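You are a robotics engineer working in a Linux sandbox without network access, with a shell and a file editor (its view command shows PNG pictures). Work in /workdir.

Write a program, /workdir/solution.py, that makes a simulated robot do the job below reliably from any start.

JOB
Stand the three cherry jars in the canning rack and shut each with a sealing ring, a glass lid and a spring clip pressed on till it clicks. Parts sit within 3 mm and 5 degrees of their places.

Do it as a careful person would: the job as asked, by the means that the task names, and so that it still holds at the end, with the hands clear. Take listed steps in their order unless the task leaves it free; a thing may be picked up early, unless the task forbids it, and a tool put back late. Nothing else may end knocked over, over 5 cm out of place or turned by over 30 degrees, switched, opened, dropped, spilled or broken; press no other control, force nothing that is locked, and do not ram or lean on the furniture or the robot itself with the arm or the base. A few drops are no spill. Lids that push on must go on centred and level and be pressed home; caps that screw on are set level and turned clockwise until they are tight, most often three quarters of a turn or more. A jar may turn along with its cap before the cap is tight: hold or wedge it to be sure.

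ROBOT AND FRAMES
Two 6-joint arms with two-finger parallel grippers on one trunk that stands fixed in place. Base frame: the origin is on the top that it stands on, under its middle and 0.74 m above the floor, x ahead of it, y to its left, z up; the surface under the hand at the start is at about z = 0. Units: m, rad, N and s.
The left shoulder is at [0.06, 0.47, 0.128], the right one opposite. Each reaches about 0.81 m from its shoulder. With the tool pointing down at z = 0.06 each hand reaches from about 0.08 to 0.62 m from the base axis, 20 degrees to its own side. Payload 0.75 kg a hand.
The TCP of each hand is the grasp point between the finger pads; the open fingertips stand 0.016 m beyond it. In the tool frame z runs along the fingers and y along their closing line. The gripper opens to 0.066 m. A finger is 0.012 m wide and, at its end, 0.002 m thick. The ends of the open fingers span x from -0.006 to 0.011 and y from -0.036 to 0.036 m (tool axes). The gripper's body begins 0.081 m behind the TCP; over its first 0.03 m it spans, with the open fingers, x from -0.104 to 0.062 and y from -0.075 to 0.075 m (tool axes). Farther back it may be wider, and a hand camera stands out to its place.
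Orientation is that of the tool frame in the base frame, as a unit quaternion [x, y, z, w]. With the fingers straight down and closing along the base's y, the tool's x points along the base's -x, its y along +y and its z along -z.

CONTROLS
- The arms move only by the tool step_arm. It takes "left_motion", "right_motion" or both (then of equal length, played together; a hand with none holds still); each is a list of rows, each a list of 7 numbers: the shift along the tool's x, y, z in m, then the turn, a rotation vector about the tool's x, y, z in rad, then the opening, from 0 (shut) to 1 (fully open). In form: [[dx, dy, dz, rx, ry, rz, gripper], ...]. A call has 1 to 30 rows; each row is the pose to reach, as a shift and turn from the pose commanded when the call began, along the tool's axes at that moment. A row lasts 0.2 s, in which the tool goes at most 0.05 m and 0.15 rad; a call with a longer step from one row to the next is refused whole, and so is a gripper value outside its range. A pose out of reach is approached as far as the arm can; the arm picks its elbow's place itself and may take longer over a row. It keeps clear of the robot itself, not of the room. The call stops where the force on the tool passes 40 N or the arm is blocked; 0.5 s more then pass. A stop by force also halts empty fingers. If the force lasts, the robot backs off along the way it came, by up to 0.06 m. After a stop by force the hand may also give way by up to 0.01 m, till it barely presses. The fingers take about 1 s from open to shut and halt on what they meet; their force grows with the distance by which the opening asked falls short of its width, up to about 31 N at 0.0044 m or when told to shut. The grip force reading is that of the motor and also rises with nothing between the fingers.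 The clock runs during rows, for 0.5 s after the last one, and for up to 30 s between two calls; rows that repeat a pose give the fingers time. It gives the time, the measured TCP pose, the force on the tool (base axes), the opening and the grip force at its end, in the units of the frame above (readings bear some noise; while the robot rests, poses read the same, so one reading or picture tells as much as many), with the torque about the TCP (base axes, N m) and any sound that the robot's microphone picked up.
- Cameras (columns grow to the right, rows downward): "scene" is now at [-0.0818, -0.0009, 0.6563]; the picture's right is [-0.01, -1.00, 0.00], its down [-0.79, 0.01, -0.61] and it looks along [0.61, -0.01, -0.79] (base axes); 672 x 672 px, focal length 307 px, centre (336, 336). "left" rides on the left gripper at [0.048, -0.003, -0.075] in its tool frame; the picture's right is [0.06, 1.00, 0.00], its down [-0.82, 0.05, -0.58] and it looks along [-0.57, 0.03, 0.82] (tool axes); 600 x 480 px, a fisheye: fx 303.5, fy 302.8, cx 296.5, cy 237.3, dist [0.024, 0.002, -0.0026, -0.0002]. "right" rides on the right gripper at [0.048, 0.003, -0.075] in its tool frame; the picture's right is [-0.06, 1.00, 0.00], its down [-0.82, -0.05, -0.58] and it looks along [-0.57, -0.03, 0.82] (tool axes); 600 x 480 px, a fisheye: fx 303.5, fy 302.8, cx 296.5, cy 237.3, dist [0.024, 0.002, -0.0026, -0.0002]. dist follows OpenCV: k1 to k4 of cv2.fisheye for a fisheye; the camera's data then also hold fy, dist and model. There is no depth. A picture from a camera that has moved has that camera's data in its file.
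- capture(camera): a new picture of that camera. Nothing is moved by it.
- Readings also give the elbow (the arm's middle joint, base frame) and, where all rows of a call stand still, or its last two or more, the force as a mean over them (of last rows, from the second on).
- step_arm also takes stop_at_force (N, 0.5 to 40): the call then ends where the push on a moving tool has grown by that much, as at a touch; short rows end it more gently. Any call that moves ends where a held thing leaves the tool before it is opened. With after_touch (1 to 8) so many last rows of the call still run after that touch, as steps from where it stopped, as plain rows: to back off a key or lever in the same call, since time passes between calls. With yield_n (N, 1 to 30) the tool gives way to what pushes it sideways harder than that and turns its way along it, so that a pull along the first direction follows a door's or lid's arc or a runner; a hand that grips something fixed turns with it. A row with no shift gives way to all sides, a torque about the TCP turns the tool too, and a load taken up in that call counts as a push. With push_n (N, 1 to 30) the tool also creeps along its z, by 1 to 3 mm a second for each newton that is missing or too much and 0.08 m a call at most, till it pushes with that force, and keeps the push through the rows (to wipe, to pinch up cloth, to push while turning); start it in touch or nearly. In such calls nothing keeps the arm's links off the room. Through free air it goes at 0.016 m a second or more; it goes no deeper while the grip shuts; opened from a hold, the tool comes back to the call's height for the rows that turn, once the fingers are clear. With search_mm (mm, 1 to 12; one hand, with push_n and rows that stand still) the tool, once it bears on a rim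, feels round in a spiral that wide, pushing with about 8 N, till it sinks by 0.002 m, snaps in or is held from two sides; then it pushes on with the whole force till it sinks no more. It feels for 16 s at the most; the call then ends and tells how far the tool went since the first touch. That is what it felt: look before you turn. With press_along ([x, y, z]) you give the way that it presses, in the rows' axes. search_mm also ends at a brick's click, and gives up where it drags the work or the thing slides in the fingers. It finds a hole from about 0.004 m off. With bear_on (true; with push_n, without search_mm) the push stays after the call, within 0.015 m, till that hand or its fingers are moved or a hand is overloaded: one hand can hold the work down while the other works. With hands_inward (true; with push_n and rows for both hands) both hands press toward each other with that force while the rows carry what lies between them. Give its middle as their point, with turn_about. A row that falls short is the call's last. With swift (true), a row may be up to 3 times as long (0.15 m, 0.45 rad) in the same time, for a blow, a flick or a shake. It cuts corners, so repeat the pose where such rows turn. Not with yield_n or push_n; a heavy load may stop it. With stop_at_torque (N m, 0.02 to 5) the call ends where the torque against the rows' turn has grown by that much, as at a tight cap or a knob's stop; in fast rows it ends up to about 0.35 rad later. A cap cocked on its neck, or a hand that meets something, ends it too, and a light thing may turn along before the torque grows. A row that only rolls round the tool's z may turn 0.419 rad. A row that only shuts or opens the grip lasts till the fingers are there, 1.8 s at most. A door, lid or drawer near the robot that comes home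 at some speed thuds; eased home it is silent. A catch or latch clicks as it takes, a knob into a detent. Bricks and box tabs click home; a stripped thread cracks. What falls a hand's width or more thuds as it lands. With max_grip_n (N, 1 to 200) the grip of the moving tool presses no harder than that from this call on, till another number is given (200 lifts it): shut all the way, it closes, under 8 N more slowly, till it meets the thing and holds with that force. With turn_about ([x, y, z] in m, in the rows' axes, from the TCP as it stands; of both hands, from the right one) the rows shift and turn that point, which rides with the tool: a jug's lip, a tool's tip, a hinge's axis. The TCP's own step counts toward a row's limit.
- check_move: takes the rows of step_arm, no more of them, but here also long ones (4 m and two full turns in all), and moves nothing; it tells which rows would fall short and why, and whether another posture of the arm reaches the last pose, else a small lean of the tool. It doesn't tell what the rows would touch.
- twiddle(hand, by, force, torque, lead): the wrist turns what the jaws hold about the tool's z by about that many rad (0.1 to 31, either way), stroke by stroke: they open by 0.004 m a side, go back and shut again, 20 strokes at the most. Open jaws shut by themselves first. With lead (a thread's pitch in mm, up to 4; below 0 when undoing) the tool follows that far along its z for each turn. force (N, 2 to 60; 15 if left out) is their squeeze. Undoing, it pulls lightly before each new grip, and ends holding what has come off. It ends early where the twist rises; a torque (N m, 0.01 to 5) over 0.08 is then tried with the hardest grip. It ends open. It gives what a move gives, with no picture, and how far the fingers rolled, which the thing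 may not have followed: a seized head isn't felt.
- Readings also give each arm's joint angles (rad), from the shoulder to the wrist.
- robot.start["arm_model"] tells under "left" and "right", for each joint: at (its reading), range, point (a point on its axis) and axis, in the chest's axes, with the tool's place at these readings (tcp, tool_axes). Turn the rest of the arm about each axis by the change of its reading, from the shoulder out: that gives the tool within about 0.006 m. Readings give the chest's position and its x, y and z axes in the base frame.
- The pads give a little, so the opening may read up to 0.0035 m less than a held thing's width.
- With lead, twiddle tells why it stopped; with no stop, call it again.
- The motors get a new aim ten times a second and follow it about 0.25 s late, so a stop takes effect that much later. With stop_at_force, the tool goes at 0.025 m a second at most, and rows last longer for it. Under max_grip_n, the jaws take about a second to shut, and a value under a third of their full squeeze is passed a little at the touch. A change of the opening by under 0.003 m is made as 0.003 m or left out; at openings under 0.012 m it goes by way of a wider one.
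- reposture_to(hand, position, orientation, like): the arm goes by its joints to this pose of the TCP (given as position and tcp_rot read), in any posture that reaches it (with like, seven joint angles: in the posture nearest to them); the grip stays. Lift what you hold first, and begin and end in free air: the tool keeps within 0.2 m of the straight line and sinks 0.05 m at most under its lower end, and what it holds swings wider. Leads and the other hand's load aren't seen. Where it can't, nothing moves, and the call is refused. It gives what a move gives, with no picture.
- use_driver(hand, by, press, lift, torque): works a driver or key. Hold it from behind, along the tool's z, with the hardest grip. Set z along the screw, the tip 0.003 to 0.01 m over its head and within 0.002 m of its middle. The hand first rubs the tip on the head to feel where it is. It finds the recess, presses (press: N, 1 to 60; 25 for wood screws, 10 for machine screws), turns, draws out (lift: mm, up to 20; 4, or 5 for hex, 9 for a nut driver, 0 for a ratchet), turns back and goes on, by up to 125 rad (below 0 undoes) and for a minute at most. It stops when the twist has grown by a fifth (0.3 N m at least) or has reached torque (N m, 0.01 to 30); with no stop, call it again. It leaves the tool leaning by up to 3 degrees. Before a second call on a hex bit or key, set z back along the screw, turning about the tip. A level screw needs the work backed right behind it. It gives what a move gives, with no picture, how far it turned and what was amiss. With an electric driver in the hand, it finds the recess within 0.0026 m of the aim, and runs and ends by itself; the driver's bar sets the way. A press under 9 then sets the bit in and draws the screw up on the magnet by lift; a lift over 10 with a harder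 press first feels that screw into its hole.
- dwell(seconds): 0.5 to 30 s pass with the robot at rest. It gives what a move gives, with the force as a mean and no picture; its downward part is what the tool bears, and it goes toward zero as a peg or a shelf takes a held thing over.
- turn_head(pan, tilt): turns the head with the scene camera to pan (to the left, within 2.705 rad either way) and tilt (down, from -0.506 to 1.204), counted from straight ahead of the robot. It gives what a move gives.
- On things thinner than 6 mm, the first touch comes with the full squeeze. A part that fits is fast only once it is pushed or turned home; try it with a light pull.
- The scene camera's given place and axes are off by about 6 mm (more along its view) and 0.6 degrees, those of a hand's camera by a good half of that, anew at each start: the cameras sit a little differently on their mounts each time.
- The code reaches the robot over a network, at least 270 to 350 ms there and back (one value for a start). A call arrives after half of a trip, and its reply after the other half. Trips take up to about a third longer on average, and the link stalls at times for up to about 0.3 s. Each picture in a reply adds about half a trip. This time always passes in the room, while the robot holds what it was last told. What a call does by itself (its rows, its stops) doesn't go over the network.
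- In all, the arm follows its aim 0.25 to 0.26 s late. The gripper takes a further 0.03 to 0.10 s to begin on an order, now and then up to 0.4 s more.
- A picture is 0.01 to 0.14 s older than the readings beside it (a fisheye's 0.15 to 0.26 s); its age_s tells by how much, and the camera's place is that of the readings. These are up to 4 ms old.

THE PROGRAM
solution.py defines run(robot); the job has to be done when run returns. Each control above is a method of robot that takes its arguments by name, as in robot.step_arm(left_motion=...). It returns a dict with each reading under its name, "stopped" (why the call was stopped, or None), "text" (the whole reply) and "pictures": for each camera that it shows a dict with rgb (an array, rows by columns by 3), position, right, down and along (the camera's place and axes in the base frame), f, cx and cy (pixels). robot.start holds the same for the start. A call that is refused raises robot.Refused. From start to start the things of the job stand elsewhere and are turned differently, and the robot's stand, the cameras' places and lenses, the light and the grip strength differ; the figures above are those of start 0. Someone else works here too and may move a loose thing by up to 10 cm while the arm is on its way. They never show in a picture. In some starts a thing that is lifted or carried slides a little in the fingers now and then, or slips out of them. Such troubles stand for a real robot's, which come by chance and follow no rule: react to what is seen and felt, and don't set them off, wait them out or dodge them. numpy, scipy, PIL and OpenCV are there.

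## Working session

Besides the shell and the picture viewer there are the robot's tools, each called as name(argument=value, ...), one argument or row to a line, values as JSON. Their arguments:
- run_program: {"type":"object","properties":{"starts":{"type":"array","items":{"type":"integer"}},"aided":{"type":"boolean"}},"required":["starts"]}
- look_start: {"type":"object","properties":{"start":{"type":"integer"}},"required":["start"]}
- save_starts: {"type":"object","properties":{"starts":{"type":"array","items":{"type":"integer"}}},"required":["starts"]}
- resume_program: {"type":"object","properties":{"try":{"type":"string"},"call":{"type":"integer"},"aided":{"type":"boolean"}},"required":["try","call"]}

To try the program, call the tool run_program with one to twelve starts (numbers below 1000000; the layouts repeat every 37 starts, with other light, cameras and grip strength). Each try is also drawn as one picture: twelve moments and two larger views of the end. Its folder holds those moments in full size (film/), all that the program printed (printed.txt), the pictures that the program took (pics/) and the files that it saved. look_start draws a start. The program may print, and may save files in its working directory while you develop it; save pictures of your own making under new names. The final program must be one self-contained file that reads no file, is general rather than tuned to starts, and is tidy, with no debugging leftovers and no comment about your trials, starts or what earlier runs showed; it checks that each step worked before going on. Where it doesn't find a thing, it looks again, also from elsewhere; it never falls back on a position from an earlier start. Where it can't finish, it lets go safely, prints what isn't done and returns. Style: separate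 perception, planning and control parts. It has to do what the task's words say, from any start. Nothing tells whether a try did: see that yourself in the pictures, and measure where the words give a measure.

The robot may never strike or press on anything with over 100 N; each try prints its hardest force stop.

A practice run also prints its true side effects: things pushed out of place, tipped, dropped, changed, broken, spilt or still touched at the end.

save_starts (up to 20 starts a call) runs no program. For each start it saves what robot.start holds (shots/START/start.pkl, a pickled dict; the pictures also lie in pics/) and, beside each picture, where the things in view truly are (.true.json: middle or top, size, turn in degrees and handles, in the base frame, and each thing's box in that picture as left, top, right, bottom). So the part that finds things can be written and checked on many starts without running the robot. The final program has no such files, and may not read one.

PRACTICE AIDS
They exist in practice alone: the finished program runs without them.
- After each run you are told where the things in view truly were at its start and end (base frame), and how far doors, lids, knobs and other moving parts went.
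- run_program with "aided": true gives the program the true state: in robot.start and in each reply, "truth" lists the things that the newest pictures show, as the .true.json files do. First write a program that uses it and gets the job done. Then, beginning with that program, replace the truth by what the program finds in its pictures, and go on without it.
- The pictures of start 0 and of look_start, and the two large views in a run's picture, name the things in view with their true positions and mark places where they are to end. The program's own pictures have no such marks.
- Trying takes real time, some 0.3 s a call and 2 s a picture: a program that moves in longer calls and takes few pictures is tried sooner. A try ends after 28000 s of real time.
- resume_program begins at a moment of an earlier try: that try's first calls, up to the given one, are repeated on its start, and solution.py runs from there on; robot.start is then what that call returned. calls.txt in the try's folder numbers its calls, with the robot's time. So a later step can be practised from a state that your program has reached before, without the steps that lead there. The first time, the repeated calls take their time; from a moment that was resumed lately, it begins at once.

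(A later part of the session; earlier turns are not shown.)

View /workdir/runs/039_start1031/film.png

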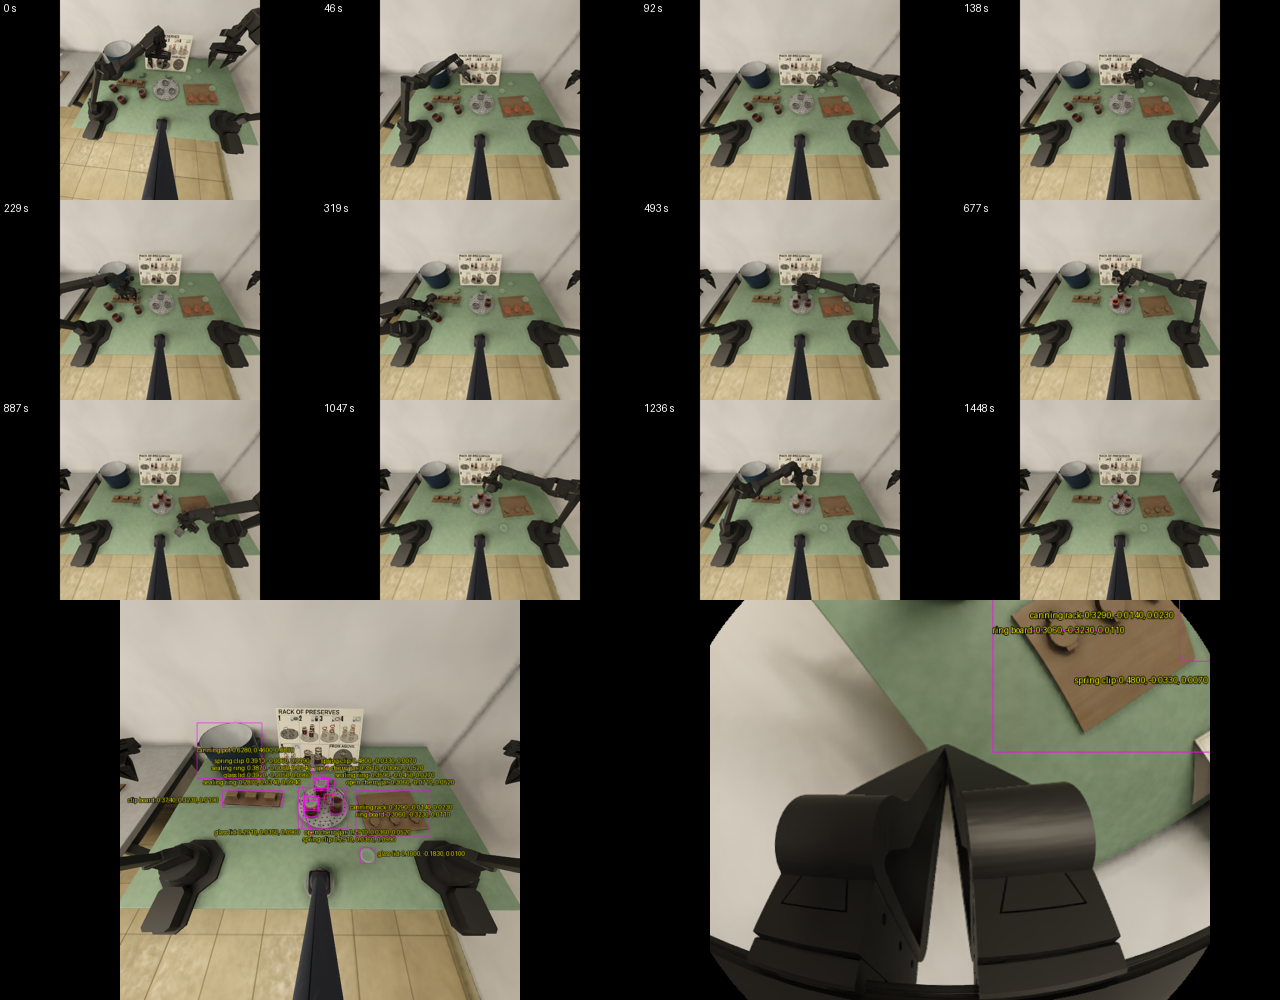

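```bash
cd /workdir; cat dev/src/10_geometry.py dev/src/20_parts.py dev/src/30_calibration.py
```

```text
"""Stand three cherry jars in the canning rack and shut each with ring, lid and clip.

Parts of the program: geometry, perception, planning, control and the job itself.
Units are metres, radians and newtons; poses are 4 x 4 matrices in the base frame.
"""
import copy
import itertools
from collections import Counter
from contextlib import suppress
from dataclasses import dataclass

import cv2
import numpy as np
from scipy import ndimage
from scipy.optimize import least_squares
from scipy.sparse import coo_matrix, csgraph
from scipy.spatial import cKDTree
from scipy.spatial.transform import Rotation

# =====================================================================================
# Geometry
# =====================================================================================

X, Y, Z = np.eye(3)
SIDES = ("left", "right")
rad = np.radians
inv = np.linalg.inv
norm = np.linalg.norm


class Trouble(Exception):
    """A step that did not work out."""


# Odd pictures or readings can also upset the sums; that, too, only ends the step at hand.
MISHAPS = (Trouble, ArithmeticError, LookupError, ValueError, cv2.error)


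def turn(axis, angle):
    """Rotation matrices about the x (0), y (1) or z (2) axis."""
    angle = np.asarray(angle, float)
    i, j = (axis + 1) % 3, (axis + 2) % 3
    matrix = np.zeros(angle.shape + (3, 3))
    matrix[..., axis, axis] = 1.0
    matrix[..., i, i] = matrix[..., j, j] = np.cos(angle)
    matrix[..., j, i] = np.sin(angle)
    matrix[..., i, j] = -matrix[..., j, i]
    return matrix


def from_rotvec(vector):
    return cv2.Rodrigues(np.array(vector, float))[0]


def to_rotvec(matrix):
    return Rotation.from_matrix(matrix[..., :3, :3]).as_rotvec()


def pose(position=(0.0, 0.0, 0.0), rotation=np.eye(3)):
    position = np.asarray(position, float)
    result = np.zeros(position.shape[:-1] + (4, 4))
    result[..., :3, :3], result[..., :3, 3], result[..., 3, 3] = rotation, position, 1.0
    return result


def small_pose(six):
    """The pose for a shift (first three numbers) and a rotation vector (last three)."""
    return pose(six[:3], from_rotvec(six[3:]))


def flat_pose(x, y, z, yaw):
    return pose((x, y, z), turn(2, yaw))


def shifted(frame, shift):
    return pose(frame[:3, 3] + shift, frame[:3, :3])


def blend(first, second, share):
    rotation = from_rotvec(share * to_rotvec(first[:3, :3].T @ second[:3, :3]))
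    return pose(first[:3, 3] + share * (second[:3, 3] - first[:3, 3]), first[:3, :3] @ rotation)


def apply(frame, points):
    return np.asarray(points, float) @ frame[:3, :3].T + frame[:3, 3]


def unit(vector):
    return vector / (norm(vector, axis=-1, keepdims=True) + 1e-12)


def wrap(angle, period=2 * np.pi):
    return (angle + period / 2) % period - period / 2


def bearing(vector):
    return np.arctan2(vector[1], vector[0])


def heading(angle):
    return np.stack([np.cos(angle), np.sin(angle), np.zeros_like(angle)], -1)


def spokes(count):
    """Level unit vectors all the way round."""
    return heading(np.arange(count) * 2 * np.pi / count)


def angle_between(first, second):
    return np.arccos(np.clip(unit(first) @ unit(second), -1.0, 1.0))


def tool_axes(azimuth, lean=0.0):
    """Fingers down with the camera looking towards azimuth, the tips then leant that way."""
    return turn(2, azimuth) @ turn(1, np.pi - lean)


class Kinematics:
    """The nominal arm: waist, shoulder, elbow and a three-joint wrist."""

    UPPER_ARM = np.array([0.0595, 0.0, 0.3])
    FOREARM = 0.3
    HAND = 0.1997
    JOINTS = [0, 1, 3, 4, 5, 6]
    MASSES = ((1, 0.8), (2, 0.3), (3, 0.45), (5, 0.75))

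    def __init__(self, start, side):
        model = start["arm_model"][side]
        self.shoulder = np.round(np.add(start["chest position"], model["point"][1]), 3)
        mirrored = np.sign(model["axis"][0][2])
        self.sign = np.array([mirrored, 1, 1, mirrored, 1, mirrored])
        self.low, self.high = np.array(model["range"])[self.JOINTS].T

    def chain(self, q):
        """Elbow, wrist centre and tool pose for one or many sets of joint angles."""
        q = np.asarray(q, float)
        waist = turn(2, q[..., 0])
        elbow = self.shoulder + waist @ turn(1, q[..., 1]) @ self.UPPER_ARM
        forearm = waist @ turn(1, q[..., 1] + q[..., 2])
        wrist = elbow + self.FOREARM * forearm[..., 2]
        hand = forearm @ turn(2, q[..., 3]) @ turn(1, q[..., 4]) @ turn(2, q[..., 5])
        return elbow, wrist, pose(wrist + self.HAND * hand[..., 2], hand)

    def forward(self, q):
        return self.chain(q)[2]

    def inverse(self, tool):
        """Joint angles, elbow up and wrist bent down, for one or many poses; NaN if out of reach."""
        x, y, z = np.moveaxis(tool[..., :3, 3] - self.HAND * tool[..., :3, 2] - self.shoulder, -1, 0)
        upper, kink = norm(self.UPPER_ARM), np.arctan2(self.UPPER_ARM[0], self.UPPER_ARM[2])
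        cosine = (x * x + y * y + z * z - upper ** 2 - self.FOREARM ** 2) / (2 * upper * self.FOREARM)
        bend = np.arccos(np.where(np.abs(cosine) <= 1, cosine, np.nan))
        waist, elbow = np.arctan2(y, x), bend + kink
        shoulder = np.arctan2(np.hypot(x, y), z) - kink - np.arctan2(
            self.FOREARM * np.sin(bend), upper + self.FOREARM * cosine)
        rest = turn(1, -shoulder - elbow) @ turn(2, -waist) @ tool[..., :3, :3]
        return np.stack([waist, shoulder, elbow, np.arctan2(rest[..., 1, 2], rest[..., 0, 2]),
                         np.arccos(np.clip(rest[..., 2, 2], -1, 1)),
                         np.arctan2(rest[..., 2, 1], -rest[..., 2, 0])], -1)

    def axes(self, q):
        """A point on each joint's axis, and the axes."""
        elbow, wrist, tool = self.chain(q)
        waist = turn(2, q[0])
        forearm = waist @ turn(1, q[1] + q[2]) @ turn(2, q[3])
        return (np.array([self.shoulder, self.shoulder, elbow, elbow, wrist, wrist]),
                np.array([Z, waist[:, 1], waist[:, 1], forearm[:, 2], forearm[:, 1], tool[:3, 2]]))

    def levers(self, q, point):
        """How each joint moves a point of the hand (6 x 3)."""
        origins, axes = self.axes(q)
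        return np.cross(axes, point - origins)

    def gravity(self, q, payload=0.0):
        """The torque that the arm's weight and a payload put on each joint."""
        elbow, wrist, tool = self.chain(q)
        origins, axes = self.axes(q)
        centres = ((self.shoulder + elbow) / 2, elbow + 0.35 * (wrist - elbow),
                   elbow + 0.75 * (wrist - elbow), tool[:3, 3] - 0.12 * tool[:3, 2], tool[:3, 3])
        torque = np.zeros(6)
        for (last, mass), centre in zip(self.MASSES + ((5, payload),), centres):
            torque[:last + 1] -= 9.81 * mass * np.cross(axes, centre - origins)[:last + 1, 2]
        return torque


class ArmModel:
    """The true arm: the nominal one with errors in joint zeros, footing and camera mount."""

    SPREAD = np.array([0.02, 0.012, 0.012, 0.04, 0.03, 0.03]
                      + [0.004] * 3 + [0.01] * 3 + [0.0025] * 3 + [0.005] * 3)

    def __init__(self, start, side):
        self.nominal = Kinematics(start, side)
        read = pose(start[side + "_position"],
                    Rotation.from_quat(start[side + "_tcp_rot"]).as_matrix())
        self.given_mount = inv(read) @ given_camera(start["pictures"][side])
        self.set_errors(np.zeros(len(self.SPREAD)))

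    def set_errors(self, errors):
        self.errors = np.array(errors)
        foot = pose(self.nominal.shoulder)
        self.footing = foot @ small_pose(errors[6:12]) @ inv(foot)
        self.mount = self.given_mount @ small_pose(errors[12:])

    def tool(self, q):
        return self.footing @ self.nominal.forward(q + self.errors[:6])

    def camera(self, q):
        return self.tool(q) @ self.mount

    def joints(self, tool):
        return self.nominal.inverse(inv(self.footing) @ tool) - self.errors[:6]


def given_camera(picture):
    axes = np.array([picture["right"], picture["down"], picture["along"]]).T
    return pose(picture["position"], Rotation.from_matrix(axes).as_matrix())


class View:
    """A picture with its lens, the pose of its camera and, where known, those of tool and rack."""

    def __init__(self, picture, camera):
        self.rgb = np.asarray(picture["rgb"], np.float32)
        self.camera = camera
        self.centre = np.array([picture["cx"], picture["cy"]], float)
        self.focal = np.array([picture["f"], picture.get("fy", picture["f"])], float)
        self.fisheye = picture.get("dist")
        self.clear = np.ones(self.rgb.shape[:2], np.float32)
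        self.fields = {}
        self.tool = self.rack = None

    @property
    def eye(self):
        return self.camera[:3, 3]

    def hide(self, points):
        """Leave out the part of the picture that a body with these corners covers."""
        hull = cv2.convexHull(np.rint(self.project(points)).astype(np.int32))
        cv2.fillConvexPoly(self.clear, hull, 0.0)
        cv2.polylines(self.clear, [hull], True, 0.0, 5)

    def _stretch(self, angle):
        k, square = self.fisheye, angle * angle
        return 1 + square * (k[0] + square * (k[1] + square * (k[2] + square * k[3])))

    def project(self, points, camera=None):
        camera = self.camera if camera is None else camera
        local = (np.asarray(points, float) - camera[:3, 3]) @ camera[:3, :3]
        if self.fisheye is None:
            scale = 1 / np.maximum(local[..., 2], 1e-6)
        else:
            off_axis = np.hypot(local[..., 0], local[..., 1]) + 1e-12
            angle = np.arctan2(off_axis, local[..., 2])
            scale = angle * self._stretch(np.minimum(angle, 1.5)) / off_axis
        return self.centre + self.focal * local[..., :2] * scale[..., None]

    def rays(self, pixels):
        plane = (np.asarray(pixels, float) - self.centre) / self.focal
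        radius = norm(plane, axis=-1, keepdims=True) + 1e-12
        if self.fisheye is None:
            angle = np.arctan(radius)
        else:
            angle = radius
            for _ in range(6):
                angle = radius / self._stretch(angle)
        local = np.concatenate([plane * np.sin(angle) / radius, np.cos(angle)], -1)
        return local @ self.camera[:3, :3].T

    def on_level(self, pixels, height):
        rays = self.rays(pixels)
        return self.eye + rays * ((height - self.eye[2]) / np.minimum(rays[..., 2:], -1e-3))


def sample(image, pixels, outside=0.0):
    """Values of an image at sub-pixel places (an array of at least 1 x 1 x 2)."""
    pixels = np.asarray(pixels, np.float32)
    flat = pixels.reshape(-1, pixels.shape[-2], 2)
    values = cv2.remap(image, flat, None, cv2.INTER_LINEAR, borderValue=(outside,) * 4)
    return values.reshape(pixels.shape[:-1] + image.shape[2:])


class Plan:
    """A level raster over the table; columns run along x and rows along y."""

    def __init__(self, low, high, step):
        self.low, self.step = np.array(low[:2], float), step
        x, y = (np.arange(a, b, step) for a, b in zip(low[:2], high[:2]))
        self.xy = np.stack(np.meshgrid(x, y), -1)

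    @classmethod
    def around(cls, centre, half, step):
        return cls(np.subtract(centre[:2], half), np.add(centre[:2], half), step)

    def points(self, height):
        return np.dstack([self.xy, np.full(self.xy.shape[:2], height)])

    def draw(self, view, image, height):
        """An image of a view as it looks from straight above on the level at this height."""
        return sample(image, view.project(self.points(height)))

    def blur(self, image, size):
        return cv2.GaussianBlur(image, (0, 0), size / self.step)

    def peaks(self, score, apart, least):
        """Places (x, y, score) of the local maxima, best first, to a fraction of a cell."""
        size = 2 * int(apart / self.step) + 1
        top = (score >= cv2.dilate(score, np.ones((size, size), np.uint8))) & (score > least)
        top[[0, -1]] = top[:, [0, -1]] = False
        row, column = np.nonzero(top)
        here, shifts = score[row, column], []
        for down, across in ((0, 1), (1, 0)):
            before, after = score[row - down, column - across], score[row + down, column + across]
            shifts.append(0.5 * (before - after) / np.minimum(before - 2 * here + after, -1e-9))
        found = np.c_[self.xy[row, column] + self.step * np.transpose(shifts), here]
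        return found[np.argsort(-here)]


# Sizes of the things.  Jar, ring and lid have their origin in the middle of the underside,
# the ring with its tab along x.  The clip spans x, with its origin under its shoulders.

RACK_RADIUS = 0.115
PLATE_TOP = 0.01
CUP_TOP, CUP_RADIUS = 0.03, 0.032
CUPS = 0.062 * heading(rad([90, 210, 330])) + PLATE_TOP * Z
HANDLES = rad([30, 150, 270])
HANDLE_OUT, HANDLE_HALF, HANDLE_TOP = 0.105, 0.028, 0.045
HOLES = np.concatenate([0.113 * share * spokes(6 * (k + 1)) + PLATE_TOP * Z
                        for k, share in enumerate((0.16, 0.36, 0.56, 0.74, 0.9))])
BOARD_TOP, PEG_SEAT = 0.008, 0.02
RING_BOARD, CLIP_BOARD = (0.135, 0.105), (0.135, 0.04)
PEGS = np.array([(x, -0.05, 0.0) for x in (-0.09, 0.0, 0.09)])
BLOCK_HALF, BLOCK_TOP, BLOCK_PITCH = (0.025, 0.013), 0.038, 0.09
POT_RADIUS, POT_HEIGHT, POT_HANDLES = 0.122, 0.17, 0.157
LEAFLET_HALF, LEAFLET_DEPTH, LEAFLET_HEIGHT = 0.21, 0.193, 0.265

JAR_RADIUS, JAR_FLANGE, JAR_HEIGHT = 0.028, 0.082, 0.085
JAR_MASS = 0.2
RING_INNER, RING_OUTER, RING_HEIGHT = 0.0232, 0.0285, 0.003
TAB_END, TAB_HALF = 0.0375, 0.005
LID_RADIUS, LID_PLUG, LID_HEIGHT = 0.028, 0.009, 0.019
CLIP_HALF, CLIP_HUMP, CLIP_STAND = 0.007, 0.014, 0.027
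CLIP_SIDE = np.array([[0.008, 0.0134], [0.012, 0.0006], [0.0294, 0.0006], [0.0294, -0.0196],
                      [0.0286, -0.0211], [0.0333, -0.0264]])
CLIP_LINE = np.insert(np.r_[CLIP_SIDE[::-1] * (-1, 1), CLIP_SIDE], 1, 0.0, axis=1)

# How high above the jar's foot each part sits in the end.
SEATS = {"jar": 0.0, "ring": JAR_FLANGE, "lid": JAR_HEIGHT - LID_PLUG,
         "clip": JAR_HEIGHT - LID_PLUG + LID_HEIGHT}


@dataclass(eq=False)
class Thing:
    kind: str
    frame: np.ndarray
    score: float = 0.0
    guessed: bool = False  # whether it is still unsure which way up it lies
    failed: tuple = ()  # the tool's axes in tries at picking it up that came to nothing

    @property
    def position(self):
        return self.frame[:3, 3]


# =====================================================================================
# Perception
# =====================================================================================

def brightness(view):
    return np.log(view.rgb.mean(2) + 8)


def find_holes(view, centre):
    """Pixels of the round dark holes on the rack's plate around centre."""
    plan = Plan.around(centre, 0.16, 0.0007)
    grey = plan.draw(view, brightness(view), PLATE_TOP)
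    smooth = plan.blur(grey, 0.0012)
    around = np.min([np.roll(smooth, tuple(np.rint(step[:2] * 0.0053 / plan.step).astype(int)), (0, 1))
                     for step in spokes(12)], 0)
    spots = plan.peaks(plan.blur(grey, 0.003) - plan.blur(grey, 0.001), 0.002, 0.02)
    cells = np.rint((spots[:, :2] - plan.low) / plan.step).astype(int)
    spots = spots[(around - smooth)[cells[:, 1], cells[:, 0]] > 0.12]
    return view.project(np.c_[spots[:, :2], np.full(len(spots), PLATE_TOP)])


def align_holes(seen, rack, reach, swing, zoom):
    """Move points seen on the plate so that most of them lie on the rack's holes."""
    plan = Plan.around((0, 0), 0.26, 0.001)
    gaps = cKDTree(HOLES[:, :2]).query(plan.xy, distance_upper_bound=0.008)[0]
    reward = np.exp(-(gaps / 0.0025) ** 2)
    local = apply(inv(rack), seen)
    shifts = Plan.around((0, 0), reach, 0.002).xy.reshape(-1, 1, 2)
    best, moved = -1.0, None
    for angle, scale in itertools.product(np.arange(-swing, swing + 0.01, 0.025),
                                          np.arange(1 - zoom, 1.01 + zoom, 0.03)):
        trials = scale * (local @ turn(2, angle))[:, :2] + shifts
        cells = np.clip(np.rint((trials - plan.low) / plan.step).astype(int), 0, len(reward) - 1)
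        scores = reward[cells[..., 1], cells[..., 0]].sum(1)
        if scores.max() > best:
            best, moved = scores.max(), trials[scores.argmax()]
    return moved


def match_holes(view, rack, reach, swing=0.0, zoom=0.0):
    """Which holes a view shows, their pixels and the camera pose that they imply; or None."""
    pixels = find_holes(view, rack[:3, 3])
    if len(pixels) < 12:
        return None
    holes, tree = apply(rack, HOLES), cKDTree(HOLES[:, :2])
    local = align_holes(view.on_level(pixels, PLATE_TOP), rack, reach, swing, zoom)
    trial = copy.copy(view)
    for gate in (0.004, 0.003, 0.002, 0.001):
        gaps, index = tree.query(local)
        good = gaps < gate
        if good.sum() < 12:
            return None
        fit = least_squares(
            lambda step: (view.project(holes[index[good]], trial.camera @ small_pose(step))
                          - pixels[good]).ravel(), np.zeros(6), loss="soft_l1", f_scale=0.4)
        trial.camera = trial.camera @ small_pose(fit.x)
        local = apply(inv(rack), trial.on_level(pixels, PLATE_TOP))[:, :2]
    if good.sum() < 0.55 * len(pixels) or fit.fun.std() > 0.5:
        return None
    return index[good], pixels[good], trial.camera


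def locate_rack(view, rack):
    """The rack's pose, near the given one, as its holes show it in a view; or None."""
    level = flat_pose(*rack[:2, 3], 0.0, bearing(rack[:, 0]))
    match = match_holes(view, level, 0.008, 0.025) or match_holes(view, level, 0.04, 0.125)
    if match is None:
        return None
    index, pixels, _ = match
    spread = np.array([0.05, 0.05, 0.001, 0.002, 0.002, 0.2])
    weight = np.sqrt(Calibration.HOLES_PER_VIEW / len(index)) / Calibration.PIXEL_NOISE
    fit = least_squares(lambda step: np.r_[step, weight * (view.project(
        apply(level @ small_pose(step * spread), HOLES[index])) - pixels).ravel()], np.zeros(6))
    return level @ small_pose(fit.x * spread)


def align_views(views, rack):
    """Correct the cameras of views that show the rack, so that all show it at this pose."""
    for view in views:
        if view.rack is not None:
            view.camera, view.rack = rack @ inv(view.rack) @ view.camera, rack


def slopes(function, at, steps):
    """A function's value and its derivatives by finite differences."""
    value = function(at)
    return value, np.transpose([(function(at + step) - value) / step.sum() for step in np.diag(steps)])


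class Calibration:
    """Fits both arms' errors and the rack's place to the holes that the hand cameras saw."""

    PIXEL_NOISE = 0.25
    HOLES_PER_VIEW = 12

    def __init__(self, models, rack):
        self.models = models
        self.place = np.array([rack[0, 3], rack[1, 3], bearing(rack[:, 0])])
        self.first_place = self.place.copy()
        self.sightings = []
        size = len(ArmModel.SPREAD)
        self.columns = {side: np.r_[k * size:(k + 1) * size, 2 * size:2 * size + 3]
                        for k, side in enumerate(SIDES)}
        self.spread = np.r_[ArmModel.SPREAD, ArmModel.SPREAD, 0.01, 0.01, 0.1]
        self.information = np.diag(self.spread ** -2)

    @property
    def rack(self):
        return flat_pose(*self.place[:2], 0.0, self.place[2])

    def _linearise(self, side, q, view, index):
        """Where holes should show, how that depends on the unknowns, and the view's weight."""
        model, errors = self.models[side], self.models[side].errors

        def pixels(unknowns):
            model.set_errors(unknowns[:-3])
            rack = flat_pose(*unknowns[-3:-1], 0.0, unknowns[-1])
            return view.project(apply(rack, HOLES[index]), model.camera(q)).ravel()

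        value, slope = slopes(pixels, np.r_[errors, self.place], np.full(len(errors) + 3, 1e-5))
        model.set_errors(errors)
        full = np.zeros((len(value), len(self.spread)))
        full[:, self.columns[side]] = slope
        return value, full, self.HOLES_PER_VIEW / len(index) / self.PIXEL_NOISE ** 2

    def add(self, side, q, view, index, pixels):
        """Take in one view and refit; returns the worst view's misfit in pixels."""
        self.sightings.append((side, q, view, index, pixels))
        for _ in range(3):
            offsets = np.concatenate([self.models[s].errors for s in SIDES]
                                     + [self.place - self.first_place])
            self.information, pull, misfits = np.diag(self.spread ** -2), offsets / self.spread ** 2, []
            for *sighting, seen in self.sightings:
                value, slope, weight = self._linearise(*sighting)
                self.information = self.information + weight * slope.T @ slope
                pull = pull + weight * slope.T @ (value - seen.ravel())
                misfits.append(np.sqrt(np.mean((value - seen.ravel()) ** 2)))
            offsets = offsets - np.linalg.solve(self.information, pull)
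            for s in SIDES:
                self.models[s].set_errors(offsets[self.columns[s][:-3]])
            self.place = self.first_place + offsets[-3:]
        return max(misfits)

    def gain(self, side, q, view):
        """How much a view from these joint angles would tell."""
        _, slope, weight = self._linearise(side, q, view, np.arange(0, len(HOLES), 5))
        return np.linalg.slogdet(self.information + weight * slope.T @ slope)[1]
```

```bash
cd /workdir; cat dev/src/40_finding.py dev/src/45_fallen.py
```

```text
# Things are found by their colours and by the directions of their edges.

def tints(rgb):
    """Red against green, blue against green, and green, all as logarithms."""
    red, green, blue = np.moveaxis(np.log(rgb + 8), -1, 0)
    return red - green, blue - green, green


def ramp(value, none, full):
    return np.clip((value - none) / (full - none), 0, 1)


def colour(red=(-9, 9), blue=(-9, 9), green=(0, 9)):
    """A test of how well colours lie within these ranges of tint."""
    def test(rgb):
        return np.prod([ramp(tint, low - soft, low + soft) * ramp(tint, high + soft, high - soft)
                        for tint, (low, high), soft in zip(tints(rgb), (red, blue, green), (0.04, 0.04, 0.2))], 0)
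    return test


def levelled(cosine, sine):
    """A field of doubled angles whose length is near one on clear lines and near zero elsewhere."""
    strength = np.hypot(cosine, sine)
    floor = 8 * np.median(strength[strength > 0]) + 1e-9 if strength.any() else 1.0
    return np.dstack([cosine, sine]) / (cv2.dilate(strength, np.ones((3, 3), np.uint8)) + floor)[..., None]


def edges(rgb):
    smooth = np.atleast_3d(cv2.GaussianBlur(rgb, (0, 0), 0.8))
    dy, dx = np.gradient(smooth, axis=(0, 1))
    return levelled((dx * dx - dy * dy).sum(2), 2 * (dx * dy).sum(2))


def orange_edges(rgb):
    return edges(rgb[..., 0] - rgb[..., 1])


def bright_lines(rgb):
    dy, dx = np.gradient(cv2.GaussianBlur(np.sqrt(rgb @ np.float32([0.2, 0.1, 0.7])), (0, 0), 0.8))
    (dxy, dxx), dyy = np.gradient(dx), np.gradient(dy, axis=0)
    cosine, sine = (dyy - dxx) / 2, -dxy
    bend = np.hypot(cosine, sine)
    crest = np.maximum(bend - (dxx + dyy) / 2 - 0.3 * np.hypot(dx, dy), 0) ** 2 / (bend + 1e-9)
    return levelled(cosine * crest, sine * crest)


def agreement(field, across):
    """How well a field says that there is a line square to these unit vectors."""
    x, y = across[..., 0], across[..., 1]
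    return field[..., 0] * (x * x - y * y) + field[..., 1] * 2 * x * y


def variety(agreements, across):
    """Near one where the lines that are found run all ways, and nil where they run alike, as on any straight edge."""
    weights, doubled = np.maximum(agreements, 1e-3) ** 2, (across[..., 0] + 1j * across[..., 1]) ** 2
    return np.sqrt(np.maximum(0, 1 - np.abs((weights * doubled).sum(-1) / weights.sum(-1)) ** 2))


def circle(radius, height, facing=0, centre=(0.0, 0.0, 0.0), count=36):
    """Marks on an edge, each a point, a direction and the side from which alone it shows."""
    out = spokes(count)
    return np.stack([centre + radius * out + height * Z, np.cross(Z, out), facing * out], 1)


def polyline(corners, spacing, facing=(0.0, 0.0, 0.0)):
    marks = []
    for start, end in zip(np.array(corners), np.array(corners[1:])):
        count = max(1, round(norm(end - start) / spacing))
        marks += [(start + (k + 0.5) / count * (end - start), unit(end - start), facing) for k in range(count)]
    return np.array(marks)


def rectangle(half, height, spacing, centre=(0.0, 0.0, 0.0)):
    signs = [(1, 1, 1), (-1, 1, 1), (-1, -1, 1), (1, -1, 1), (1, 1, 1)]
    return polyline(np.multiply(signs, (*half, height)) + centre, spacing)


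def rounds(height, *radii):
    return np.concatenate([circle(radius, height, count=18)[:, 0] for radius in radii])


def frames(half, height, *margins):
    return np.concatenate([rectangle(np.add(half, margin), height, 0.02)[:, 0] for margin in margins])


@dataclass
class Look:
    """What a thing looks like, how it usually rests, and how far it may be from resting so."""
    lines: callable
    marks: np.ndarray
    paint: callable = None
    inside: np.ndarray = None
    outside: np.ndarray = None
    rest: np.ndarray = None
    yaws: np.ndarray = (0.0,)
    rise: float = 0.0
    tilt: float = 0.0
    spin: float = 0.15
    painted: float = 1.0  # how much its colour tells
    outline: bool = False  # whether it is round, and marked as it shows from the side of its x


def board_look(half, more_marks, yaws):
    return Look(edges, np.concatenate([rectangle(half, BOARD_TOP, 0.012)] + more_marks),
                colour(red=(0.1, 0.6), blue=(-9, -0.12)),
                frames(half, BOARD_TOP, -0.01, -0.03), frames(half, BOARD_TOP, 0.012, 0.025),
                pose(), rad(np.arange(0, yaws, 5)))


RED = colour(red=(0.42, 9), blue=(-0.24, 9))
ORANGE = colour(red=(0.55, 9), blue=(-9, -0.22))
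TAB = [(RING_OUTER, TAB_HALF, 0.002), (TAB_END, TAB_HALF, 0.002),
       (TAB_END, -TAB_HALF, 0.002), (RING_OUTER, -TAB_HALF, 0.002)]
LEAFLET_FACE = np.array([(0, 1, 0), (0, -1, 0), (1, -1, 1), (1, 1, 1), (0, 1, 0)]) * (
    LEAFLET_DEPTH, LEAFLET_HALF, LEAFLET_HEIGHT)
LOOKS = {
    "rack": Look(edges, np.concatenate([circle(RACK_RADIUS, PLATE_TOP, -1, count=60)]
                                       + [circle(0.031, CUP_TOP - PLATE_TOP, 0, cup) for cup in CUPS]),
                 colour(red=(-0.07, 0.13), blue=(-0.14, 0.06), green=(4.0, 9)),
                 rounds(PLATE_TOP, 0.03, 0.09, 0.105), rounds(PLATE_TOP, 0.13, 0.14),
                 pose(), rad(np.arange(0, 120, 5))),
    "ring board": board_look(RING_BOARD, [circle(0.022, PEG_SEAT + 0.002, 0, peg, 12) for peg in PEGS], 360),
    "clip board": board_look(CLIP_BOARD, [rectangle(BLOCK_HALF, BLOCK_TOP, 0.012, k * BLOCK_PITCH * X)
                                          for k in (-1, 0, 1)], 180),
    "pot": Look(edges, np.r_[circle(POT_RADIUS, POT_HEIGHT, count=72), circle(POT_RADIUS, 0.003, 1, count=72)],
                colour(red=(-9, -0.06), blue=(0.02, 9)), rounds(0.0, 0.06, 0.11), None, pose(), spin=0.0),
    "leaflet": Look(edges, polyline(LEAFLET_FACE, 0.015), colour(red=(-0.04, 0.15), green=(4.6, 9)),
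                    polyline(LEAFLET_FACE[:2] + (0.015, 0, 0.02), 0.015)[:, 0],
                    polyline(LEAFLET_FACE[[3, 0, 1, 2]] * (0.6, 1.25, 0) - 0.02 * X, 0.015)[:, 0],
                    pose(), rad(np.arange(-45, 46, 3))),
    "jar": Look(edges, np.r_[circle(0.0203, JAR_HEIGHT), circle(0.0274, 0.0647), circle(0.0278, JAR_FLANGE)],
                RED, np.r_[rounds(0.066, 0.014), rounds(0.04, 0.012), rounds(0.015, 0.012)],
                rounds(0.066, 0.04), pose()),
    "ring": Look(orange_edges, np.r_[circle(RING_OUTER, 0.0, 1), circle(RING_OUTER, RING_HEIGHT, -1),
                                     circle(RING_INNER, RING_HEIGHT, 1), circle(RING_INNER, 0.001, -1),
                                     polyline(TAB, 0.0015)],
                 ORANGE, np.r_[rounds(0.002, 0.026), [(0.034, y, 0.002) for y in (-0.002, 0, 0, 0.002)]],
                 rounds(0.002, 0.017), pose(0.012 * Z), rad(np.arange(0, 360, 20)), 0.012, 0.12),
    "lid": Look(edges, np.r_[circle(0.0277, 0.0175), circle(0.022, 0.0185), circle(0.0278, 0.0085, 1)],
                colour(red=(-9, 0.1), green=(3.7, 9)), rounds(0.018, 0.025), None,
                pose(0.004 * Z), (0.0,), 0.006, 0.25),
    "clip": Look(bright_lines, np.concatenate([polyline(CLIP_LINE + side * CLIP_HALF * Y, 0.0025, side * Y)
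                                               for side in (-1, 1)]),
                 rest=pose(0.012 * Z, turn(0, np.pi / 2)), yaws=rad(np.arange(0, 360, 10)), rise=0.006, tilt=0.25),
}
# The same parts as they look from any side.
WHOLE_LOOKS = {
    "jar": Look(edges, np.concatenate([LOOKS["jar"].marks, circle(0.0274, 0.0095, 1), circle(0.027, 0.002, 1)] + [
        polyline([(0.004, y, 0.011), (0.004, y, 0.061)], 0.0025) for y in (-0.027, 0.027)]),
        RED, np.r_[rounds(0.055, 0.012), rounds(0.04, 0.012), rounds(0.02, 0.012)],
        rise=0.003, tilt=0.1, painted=0.5, outline=True),
    "ring": LOOKS["ring"],
    "lid": Look(edges, np.r_[LOOKS["lid"].marks[:72], circle(0.0278, 0.0095), circle(0.017, 0.0005, count=18)],
                LOOKS["lid"].paint, LOOKS["lid"].inside, rise=0.003, tilt=0.1, painted=0.3),
    "clip": Look(edges, np.concatenate(
        [polyline(CLIP_LINE + side * CLIP_HALF * Y, 0.0025) for side in (-1, 1)]
        + [polyline([(x, -CLIP_HALF, z), (x, CLIP_HALF, z)], 0.0025)
           for x, z in ((-0.03, 0.0012), (-0.008, 0.014), (0.008, 0.014), (0.03, 0.0012))]), rise=0.003, tilt=0.1),
}


LIES = {"jar": [turn(0, 0), turn(0, np.pi / 2)], "ring": [turn(0, 0)], "lid": [turn(0, 0), turn(0, np.pi)],
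        "clip": [turn(0, 0), turn(0, np.pi / 2), turn(0, np.pi)]}


def at_rest(thing):
    """Whether a thing is about the usual way up."""
    usual = thing.frame[2, :3] @ LOOKS[thing.kind].rest[2, :3]
    return (abs(usual) if thing.kind == "clip" else usual) > np.cos(rad(20))


def look_of(thing):
    return LOOKS[thing.kind] if at_rest(thing) else WHOLE_LOOKS[thing.kind]


def middle(thing):
    """The middle of what shows of a thing."""
    return apply(thing.frame, look_of(thing).marks[:, 0].mean(0))


def field_of(view, feature):
    """A feature of a view's picture, which is nil where the view is not clear."""
    if feature not in view.fields:
        view.fields[feature] = (np.atleast_3d(feature(view.rgb)) * view.clear[..., None]).squeeze()
    return view.fields[feature]


def scan(look, rest, view, plan, count):
    """The places on a plan that most resemble a thing at rest, as (score, frame)."""
    marks = np.c_[apply(rest, look.marks[:, 0]), look.marks[:, 1] @ rest[:3, :3].T]
    marks = marks[(look.marks[:, 2] @ rest[2, :3] > -0.5) & (np.abs(marks[:, 5]) < 0.1)]
    patches = [(apply(rest, points), sign * 0.5 / len(points))
               for points, sign in ((look.inside, 1), (look.outside, -1)) if points is not None]
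    points = np.concatenate([marks[:, :3]] + [patch for patch, _ in patches])
    shares = np.concatenate([np.zeros(len(marks))] + [np.full(len(patch), share) for patch, share in patches])
    tiers = ndimage.label(np.bincount(np.rint(points[:, 2] / 0.004).astype(int)))[0][
        np.rint(points[:, 2] / 0.004).astype(int)]
    size = int(np.hypot(*points[:, :2].T).max() / plan.step) + 2
    rows, columns = plan.xy.shape[:2]
    wider = Plan(plan.low - size * plan.step, plan.xy[-1, -1] + (size + 0.5) * plan.step, plan.step)
    scores = np.zeros((len(look.yaws), rows, columns), np.float32)
    for tier in np.unique(tiers):
        chosen = tiers == tier
        pixels = view.project(wider.points(points[chosen, 2].mean()))
        rgb, clear = sample(view.rgb, pixels), sample(view.clear, pixels)
        layers = np.dstack([look.lines(rgb), look.paint(rgb) if look.paint else clear]).astype(np.float32)
        layers = cv2.GaussianBlur(layers * cv2.erode(clear, None)[..., None], (0, 0), 1.0)
        for score, yaw in zip(scores, look.yaws):
            doubled = 2 * (bearing(marks[:, 3:].T) + yaw + np.pi / 2)
            directions = 1.5 * heading(doubled)[:, :2] / len(marks)
            weights = np.c_[np.pad(directions, ((0, len(points) - len(marks)), (0, 0))), shares]
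            cells = np.rint(points @ turn(2, yaw).T / plan.step).astype(int)[chosen] + size
            kernel = np.zeros((2 * size + 1, 2 * size + 1, 3), np.float32)
            np.add.at(kernel, (cells[:, 1], cells[:, 0]), weights[chosen])
            for k in np.flatnonzero(kernel.any((0, 1))):
                score += cv2.filter2D(layers[..., k], -1, kernel[..., k])[size:-size, size:-size]
    found = []
    for x, y, score in plan.peaks(scores.max(0), 0.012, 0.05)[:count]:
        column, row = np.rint((np.array([x, y]) - plan.low) / plan.step).astype(int)
        found.append((score, flat_pose(x, y, 0.0, look.yaws[scores[:, row, column].argmax()]) @ rest))
    return found


def as_marked(look, frames, eye):
    """The same poses of a thing, a round one being turned about its axis to face the eye."""
    if not look.outline:
        return frames
    local = ((eye - frames[..., :3, 3])[..., None, :] @ frames[..., :3, :3])[..., 0, :]
    return frames @ pose(0 * local, turn(2, bearing(local.T)))


def shown_marks(look, frame, view):
    """Marks that face a view: points, pixels, unit vectors across them, and pixels per metre of shift."""
    frame = as_marked(look, frame, view.eye)
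    points = apply(frame, look.marks[:, 0])
    along, facing = (look.marks[:, k] @ frame[:3, :3].T for k in (1, 2))
    towards = (facing * (view.eye - points)).sum(1)
    shown = towards >= min(0.0, np.median(towards))
    points, along = points[shown], along[shown]
    pixels = view.project(points + 1e-4 * np.r_[[0 * X], np.eye(3)][:, None])
    flow = (pixels[1:] - pixels[0]) / 1e-4
    across = unit(np.einsum("knp,nk->np", flow, along)[:, ::-1] * (1, -1))
    return points, pixels[0], across, np.einsum("knp,np->nk", flow, across)


def fit(look, seed, views, spread, reach, pivot):
    """Draw a thing's marks onto the lines that the views show within reach of them.

    It may shift along and turn about the axes of pivot, by about the six numbers of spread.
    """
    state, frame = np.zeros(6), seed
    for width in np.geomspace(reach, 0.0003, 12):
        stiffness, pull = np.eye(6), -state
        for view in views:
            points, pixels, across, gains = shown_marks(look, frame, view)
            sigma = max(0.9, width * np.median(norm(gains, axis=1)))
            offsets = np.linspace(-2.2, 2.2, 2 * int(3 * sigma) + 3) * sigma
            field = sample(field_of(view, look.lines), pixels[:, None] + offsets[:, None] * across[:, None])
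            votes = np.maximum(agreement(field, across[:, None]), 0) ** 3 * np.exp(-(offsets / sigma) ** 2 / 2)
            total = votes.sum(1) + 1e-9
            trust = total / (total + 0.15) * 30 / len(look.marks) / sigma ** 2
            slope = np.c_[gains @ pivot[:3, :3], np.cross(points - pivot[:3, 3], gains) @ pivot[:3, :3]] * spread
            stiffness = stiffness + (slope.T * trust) @ slope
            pull = pull + (slope.T * trust) @ (1.3 * votes @ offsets / total)
        state = state + np.linalg.solve(stiffness, pull)
        frame = pivot @ small_pose(state * spread) @ inv(pivot) @ seed
    return frame


def likeness(look, frame, view):
    """How well a view shows a thing at this place, and what share of it the view takes in."""
    _, pixels, across, _ = shown_marks(look, frame, view)
    seen = sample(view.clear, pixels[None]).sum()
    field = sample(field_of(view, look.lines), pixels[:, None] + np.array([[-0.5], [0.5]]) * across[:, None])
    agreements = agreement(field, across[:, None]).max(1)
    score = agreements.sum() / (seen + 5) * (variety(agreements, across) if look.tilt else 1.0)
    if look.paint:
        inside = view.project(apply(frame, look.inside))[None]
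        clear = sample(view.clear, inside)
        score *= ramp((look.paint(sample(view.rgb, inside)) * clear).sum() / (clear.sum() + 0.1), 0.04, 0.3)
    return score, seen / len(pixels)


def rating(look, frame, views):
    scores, shares = np.transpose([likeness(look, frame, view) for view in views])
    return float(scores @ shares / (shares.sum() + 0.05))


def blind_to(view, pixels):
    """A view in which the lines at and beside the marked pixels don't count."""
    view = copy.copy(view)
    view.clear, view.fields = view.clear * (1 - cv2.dilate(pixels.astype(np.uint8), np.ones((5, 5), np.uint8))), {}
    return view


def ring_state(ring, views):
    """Whether a ring is "bare", "veiled" by glass (dimmed, yet redder than its middle) or "gone"."""
    band, centre = (np.array([sample(view.rgb, view.project(apply(ring.frame, rounds(RING_HEIGHT, radius)))[None])
                              for view in views]) for radius in (0.0258, 0.012))
    if np.median(ORANGE(band).mean((1, 2))) > 0.28:
        return "bare"
    return "veiled" if np.median(tints(band)[0]) - np.median(tints(centre)[0]) > 0.08 else "gone"


def best_views(views, point, count):
    """The views that show a point best."""
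    def price(view):
        patch = view.project(point + 0.02 * spokes(8))[None]
        return norm(view.eye - point) ** 2 / (view.eye[2] - point[2]) / (sample(view.clear, patch).mean() + 1e-3)
    return [view for view in sorted(views, key=price)[:count] if 0 < price(view) < 2.5]


def place(thing, views, shift, tries=1):
    """A thing put where it fits the views best, within about shift of where it is taken to be."""
    look = look_of(thing)
    spread = np.array([shift, shift, look.rise, look.tilt, look.tilt, look.spin])
    return best_fit(thing, look, views, spread, pose(middle(thing)), tries)


def best_fit(thing, look, views, spread, pivot, tries):
    draws = np.random.default_rng(0).normal(size=(tries, 6)) * spread * (np.arange(tries) > 0)[:, None]
    seeds = [pivot @ small_pose(draw) @ inv(pivot) @ thing.frame for draw in draws]
    options = [fit(look, seed, views, spread, 0.002 + spread[0] / 4, pivot) for seed in seeds]
    return max((Thing(thing.kind, frame, rating(look, frame, views)) for frame in options), key=by_score)


def by_score(thing):
    return thing.score


def place_held(thing, views, tool):
    """A thing between the fingers, which can have slid along them or swung about their closing line."""
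    look = LOOKS["clip"] if thing.kind == "clip" and at_rest(thing) else WHOLE_LOOKS[thing.kind]
    return best_fit(thing, look, views, np.array([0.002, 0.0004, 0.002, 0.01, 0.06, 0.02]), tool @ pose(TIP), 9)


def place_under_ring(jar, view):
    """A jar that shows past a ring held over it."""
    return place(jar, [blind_to(view, cv2.dilate(ORANGE(view.rgb).astype(np.float32), None) > 0.5)], 0.001, 3)


def find(kind, views, plans, count):
    """Things of a kind that show in the views, each view being searched over its plan; best first."""
    look, seeds, found = LOOKS[kind], [], []
    rests = [shifted(look.rest, rise * Z) for rise in {-look.rise * 0.7, look.rise * 0.7}]
    hints = sorted((hint for view, plan in zip(views, plans) for rest in rests
                    for hint in scan(look, rest, view, plan, count + 2)), key=lambda hint: -hint[0])
    for _, seed in hints:
        if len(seeds) < 4 * count + 2 and all(norm((seed - other)[:2, 3]) > 0.008 for other in seeds):
            seeds.append(seed)
            good = best_views(views, seed[:3, 3], 3)
            found += [place(Thing(kind, seed), good, plans[0].step * 2, 5 if look.tilt else 2)] if good else []
    return distinct(found)


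def distinct(found):
    """The best of the things found at each place, best first."""
    things = []
    for thing in sorted(found, key=by_score, reverse=True):
        if all(norm(middle(thing) - middle(other)) > 0.03 for other in things):
            things.append(thing)
    return things


# A thing that has fallen can lie anyhow, so its pose is bred from random guesses.

class Ground:
    """The distance to the table and to the known things on it, over a plan."""

    STEP = 0.005

    def __init__(self, world, plan, without):
        self.low = np.r_[plan.low - 0.06, -0.02]
        lines = map(np.arange, self.low, np.r_[plan.xy[-1, -1] + 0.06, 0.2], [self.STEP] * 3)
        points = np.stack(np.meshgrid(*lines, indexing="ij"), -1)
        centre, reach = points.mean((0, 1, 2)), norm(points[-1, -1, -1] - self.low) / 2
        self.distances = points[..., 2]
        for shape in world.shapes(without):
            if shape.distance(centre) < reach:
                self.distances = np.minimum(self.distances, shape.distance(points))
        for hollow in world.hollows():
            self.distances = np.maximum(self.distances, -hollow.distance(points))

    def gaps(self, kind, frames):
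        """How far a thing at each of these poses floats (or, below zero, sinks in)."""
        cells = (spread_out(frames, np.r_[HULLS[kind], [HULLS[kind].mean(0)]]) - self.low) / self.STEP
        return ndimage.map_coordinates(self.distances, np.moveaxis(cells, -1, 0), order=1, mode="nearest").min(-1)

    def doubt(self, kind, frames):
        """A price for floating, for sinking in, and for standing higher on end than a thing tends to."""
        hull = HULLS[kind] - HULLS[kind].mean(0)
        stature, usual = (-(axes[:, 2, :3] @ hull.T).min(1) for axes in (frames, np.array(LIES[kind])))
        return (0.15 * ramp(np.abs(self.gaps(kind, frames)), 0.002, 0.014)
                + 0.1 * ramp(stature - usual.max(), 0.004, 0.014))


def spread_out(frames, points):
    """The same points in each of many frames."""
    return points @ frames[:, :3, :3].transpose(0, 2, 1) + frames[:, None, :3, 3]


def resemblance(look, frames, view, blur):
    """A quick and tolerant measure of how well a view shows a thing at each of many poses."""
    marks, frames = look.marks[np.linspace(0, len(look.marks) - 1, 40).astype(int)], as_marked(look, frames, view.eye)
    sigma = max(1.0, blur * view.focal[0] / np.median(norm(frames[:, :3, 3] - view.eye, axis=1)))
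    field = cv2.GaussianBlur(field_of(view, look.lines), (0, 0), sigma) * sigma
    field /= np.maximum(1.0, norm(field, axis=2, keepdims=True))
    pixels, ahead = (view.project(spread_out(frames, marks[:, 0] + step * marks[:, 1])) for step in (0.0, 0.001))
    along = unit(ahead - pixels)
    agreements = -agreement(sample(field, pixels), along)
    scores = agreements.mean(1) * variety(agreements, along)
    if look.paint:
        paint = cv2.GaussianBlur(field_of(view, look.paint), (0, 0), sigma / 2)
        scores += look.painted * sample(paint, view.project(spread_out(frames, look.inside))).mean(1)
    return scores


def random_poses(kind, plan, count, ground, random):
    """Poses in which a thing touches the ground: half of them turned anyhow, half as it tends to lie."""
    lies = np.array(LIES[kind])[random.integers(len(LIES[kind]), size=count // 2)]
    axes = np.r_[turn(2, random.uniform(0, 2 * np.pi, len(lies))) @ lies,
                 Rotation.from_quat(random.normal(size=(len(lies), 4))).as_matrix()]
    places = random.uniform(np.r_[plan.low, 0.0], np.r_[plan.xy[-1, -1], 0.13], (len(axes), 3))
    frames = pose(places - axes @ HULLS[kind].mean(0), axes)
    for _ in range(4):
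        frames[:, 2, 3] -= ground.gaps(kind, frames)
    return frames


def fittest(frames, scores, centre, count):
    """The best poses, but only some from each neighbourhood and only two that are alike."""
    order, taken, chosen = np.argsort(-scores)[:40 * count], Counter(), []
    cells = np.rint(spread_out(frames[order], centre[None])[:, 0] / 0.025)
    for k, cell, axis in zip(order, map(tuple, cells), map(tuple, np.rint(2 * frames[order, :3, 2]))):
        if taken[cell] < count / 8 and taken[cell, axis] < 2 + count / 60 and len(chosen) < count:
            taken.update([cell, (cell, axis)])
            chosen.append(k)
    return frames[chosen]


def unexplained(view, known):
    """A view in which lines and colours count for little where known things account for them."""
    view, marked = copy.copy(view), np.zeros(view.clear.shape, np.float32)
    for thing in known:
        marks = look_of(thing).marks
        dashes = apply(thing.frame, marks[:, None, 0] + marks[:, None, 1] * [[-0.003], [0.003]])
        if norm(thing.position - view.eye) < 0.6:
            cv2.polylines(marked, np.rint(view.project(dashes)).astype(np.int32), False, 1.0, 3)
    weight = 1 - 0.8 * marked[..., None]
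    view.fields = {feature: field_of(view, feature) * weight for feature in (edges, orange_edges)}
    return view


def find_fallen(kind, views, plan, world, without=None):
    """Things of a kind that lie anyhow on a plan, among or upon the known things; best first."""
    look, centre, ground = WHOLE_LOOKS[kind], HULLS[kind].mean(0), Ground(world, plan, without)
    known = world.things(without) + [Thing(*item) for item in world.furniture.items()]
    views = [unexplained(view, known) for view in views]
    random = np.random.default_rng(len(views))

    def merit(frames, blur):
        return np.concatenate([
            np.mean([resemblance(look, part, view, blur) for view in views], 0) - ground.doubt(kind, part)
            for part in np.array_split(frames, len(frames) // 20000 + 1)])

    frames = random_poses(kind, plan, 60000, ground, random)
    frames = fittest(frames, merit(frames, 0.004), centre, 300)
    for blur, count in np.geomspace((0.004, 240), (0.0012, 40), 8):
        steps = random.normal(size=(30, len(frames), 6)) * (1, 1, 1, 45, 45, 45) * blur
        steps *= random.lognormal(-0.4, 0.8, (30, len(frames), 1))
        steps[0] = 0.0
        steps = steps.reshape(-1, 6)
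        moves = pose(centre) @ pose(steps[:, :3], Rotation.from_rotvec(steps[:, 3:]).as_matrix()) @ pose(-centre)
        brood = frames @ moves.reshape(30, -1, 4, 4)
        scores = merit(brood.reshape(-1, 4, 4), blur).reshape(30, -1)
        frames = fittest(brood[scores.argmax(0), np.arange(len(frames))], scores.max(0), centre, int(count))
    found = []
    for frame in frames:
        thing = best_fit(Thing(kind, frame), look, views, np.array([0.003] * 3 + [0.15] * 3), frame @ pose(centre), 1)
        thing.score -= ground.doubt(kind, thing.frame[None])[0]
        if kind == "ring" and thing.frame[2, 2] < 0:
            thing.frame = thing.frame @ pose(RING_HEIGHT * Z, turn(0, np.pi))
        found.append(thing)
    return distinct(found)
```

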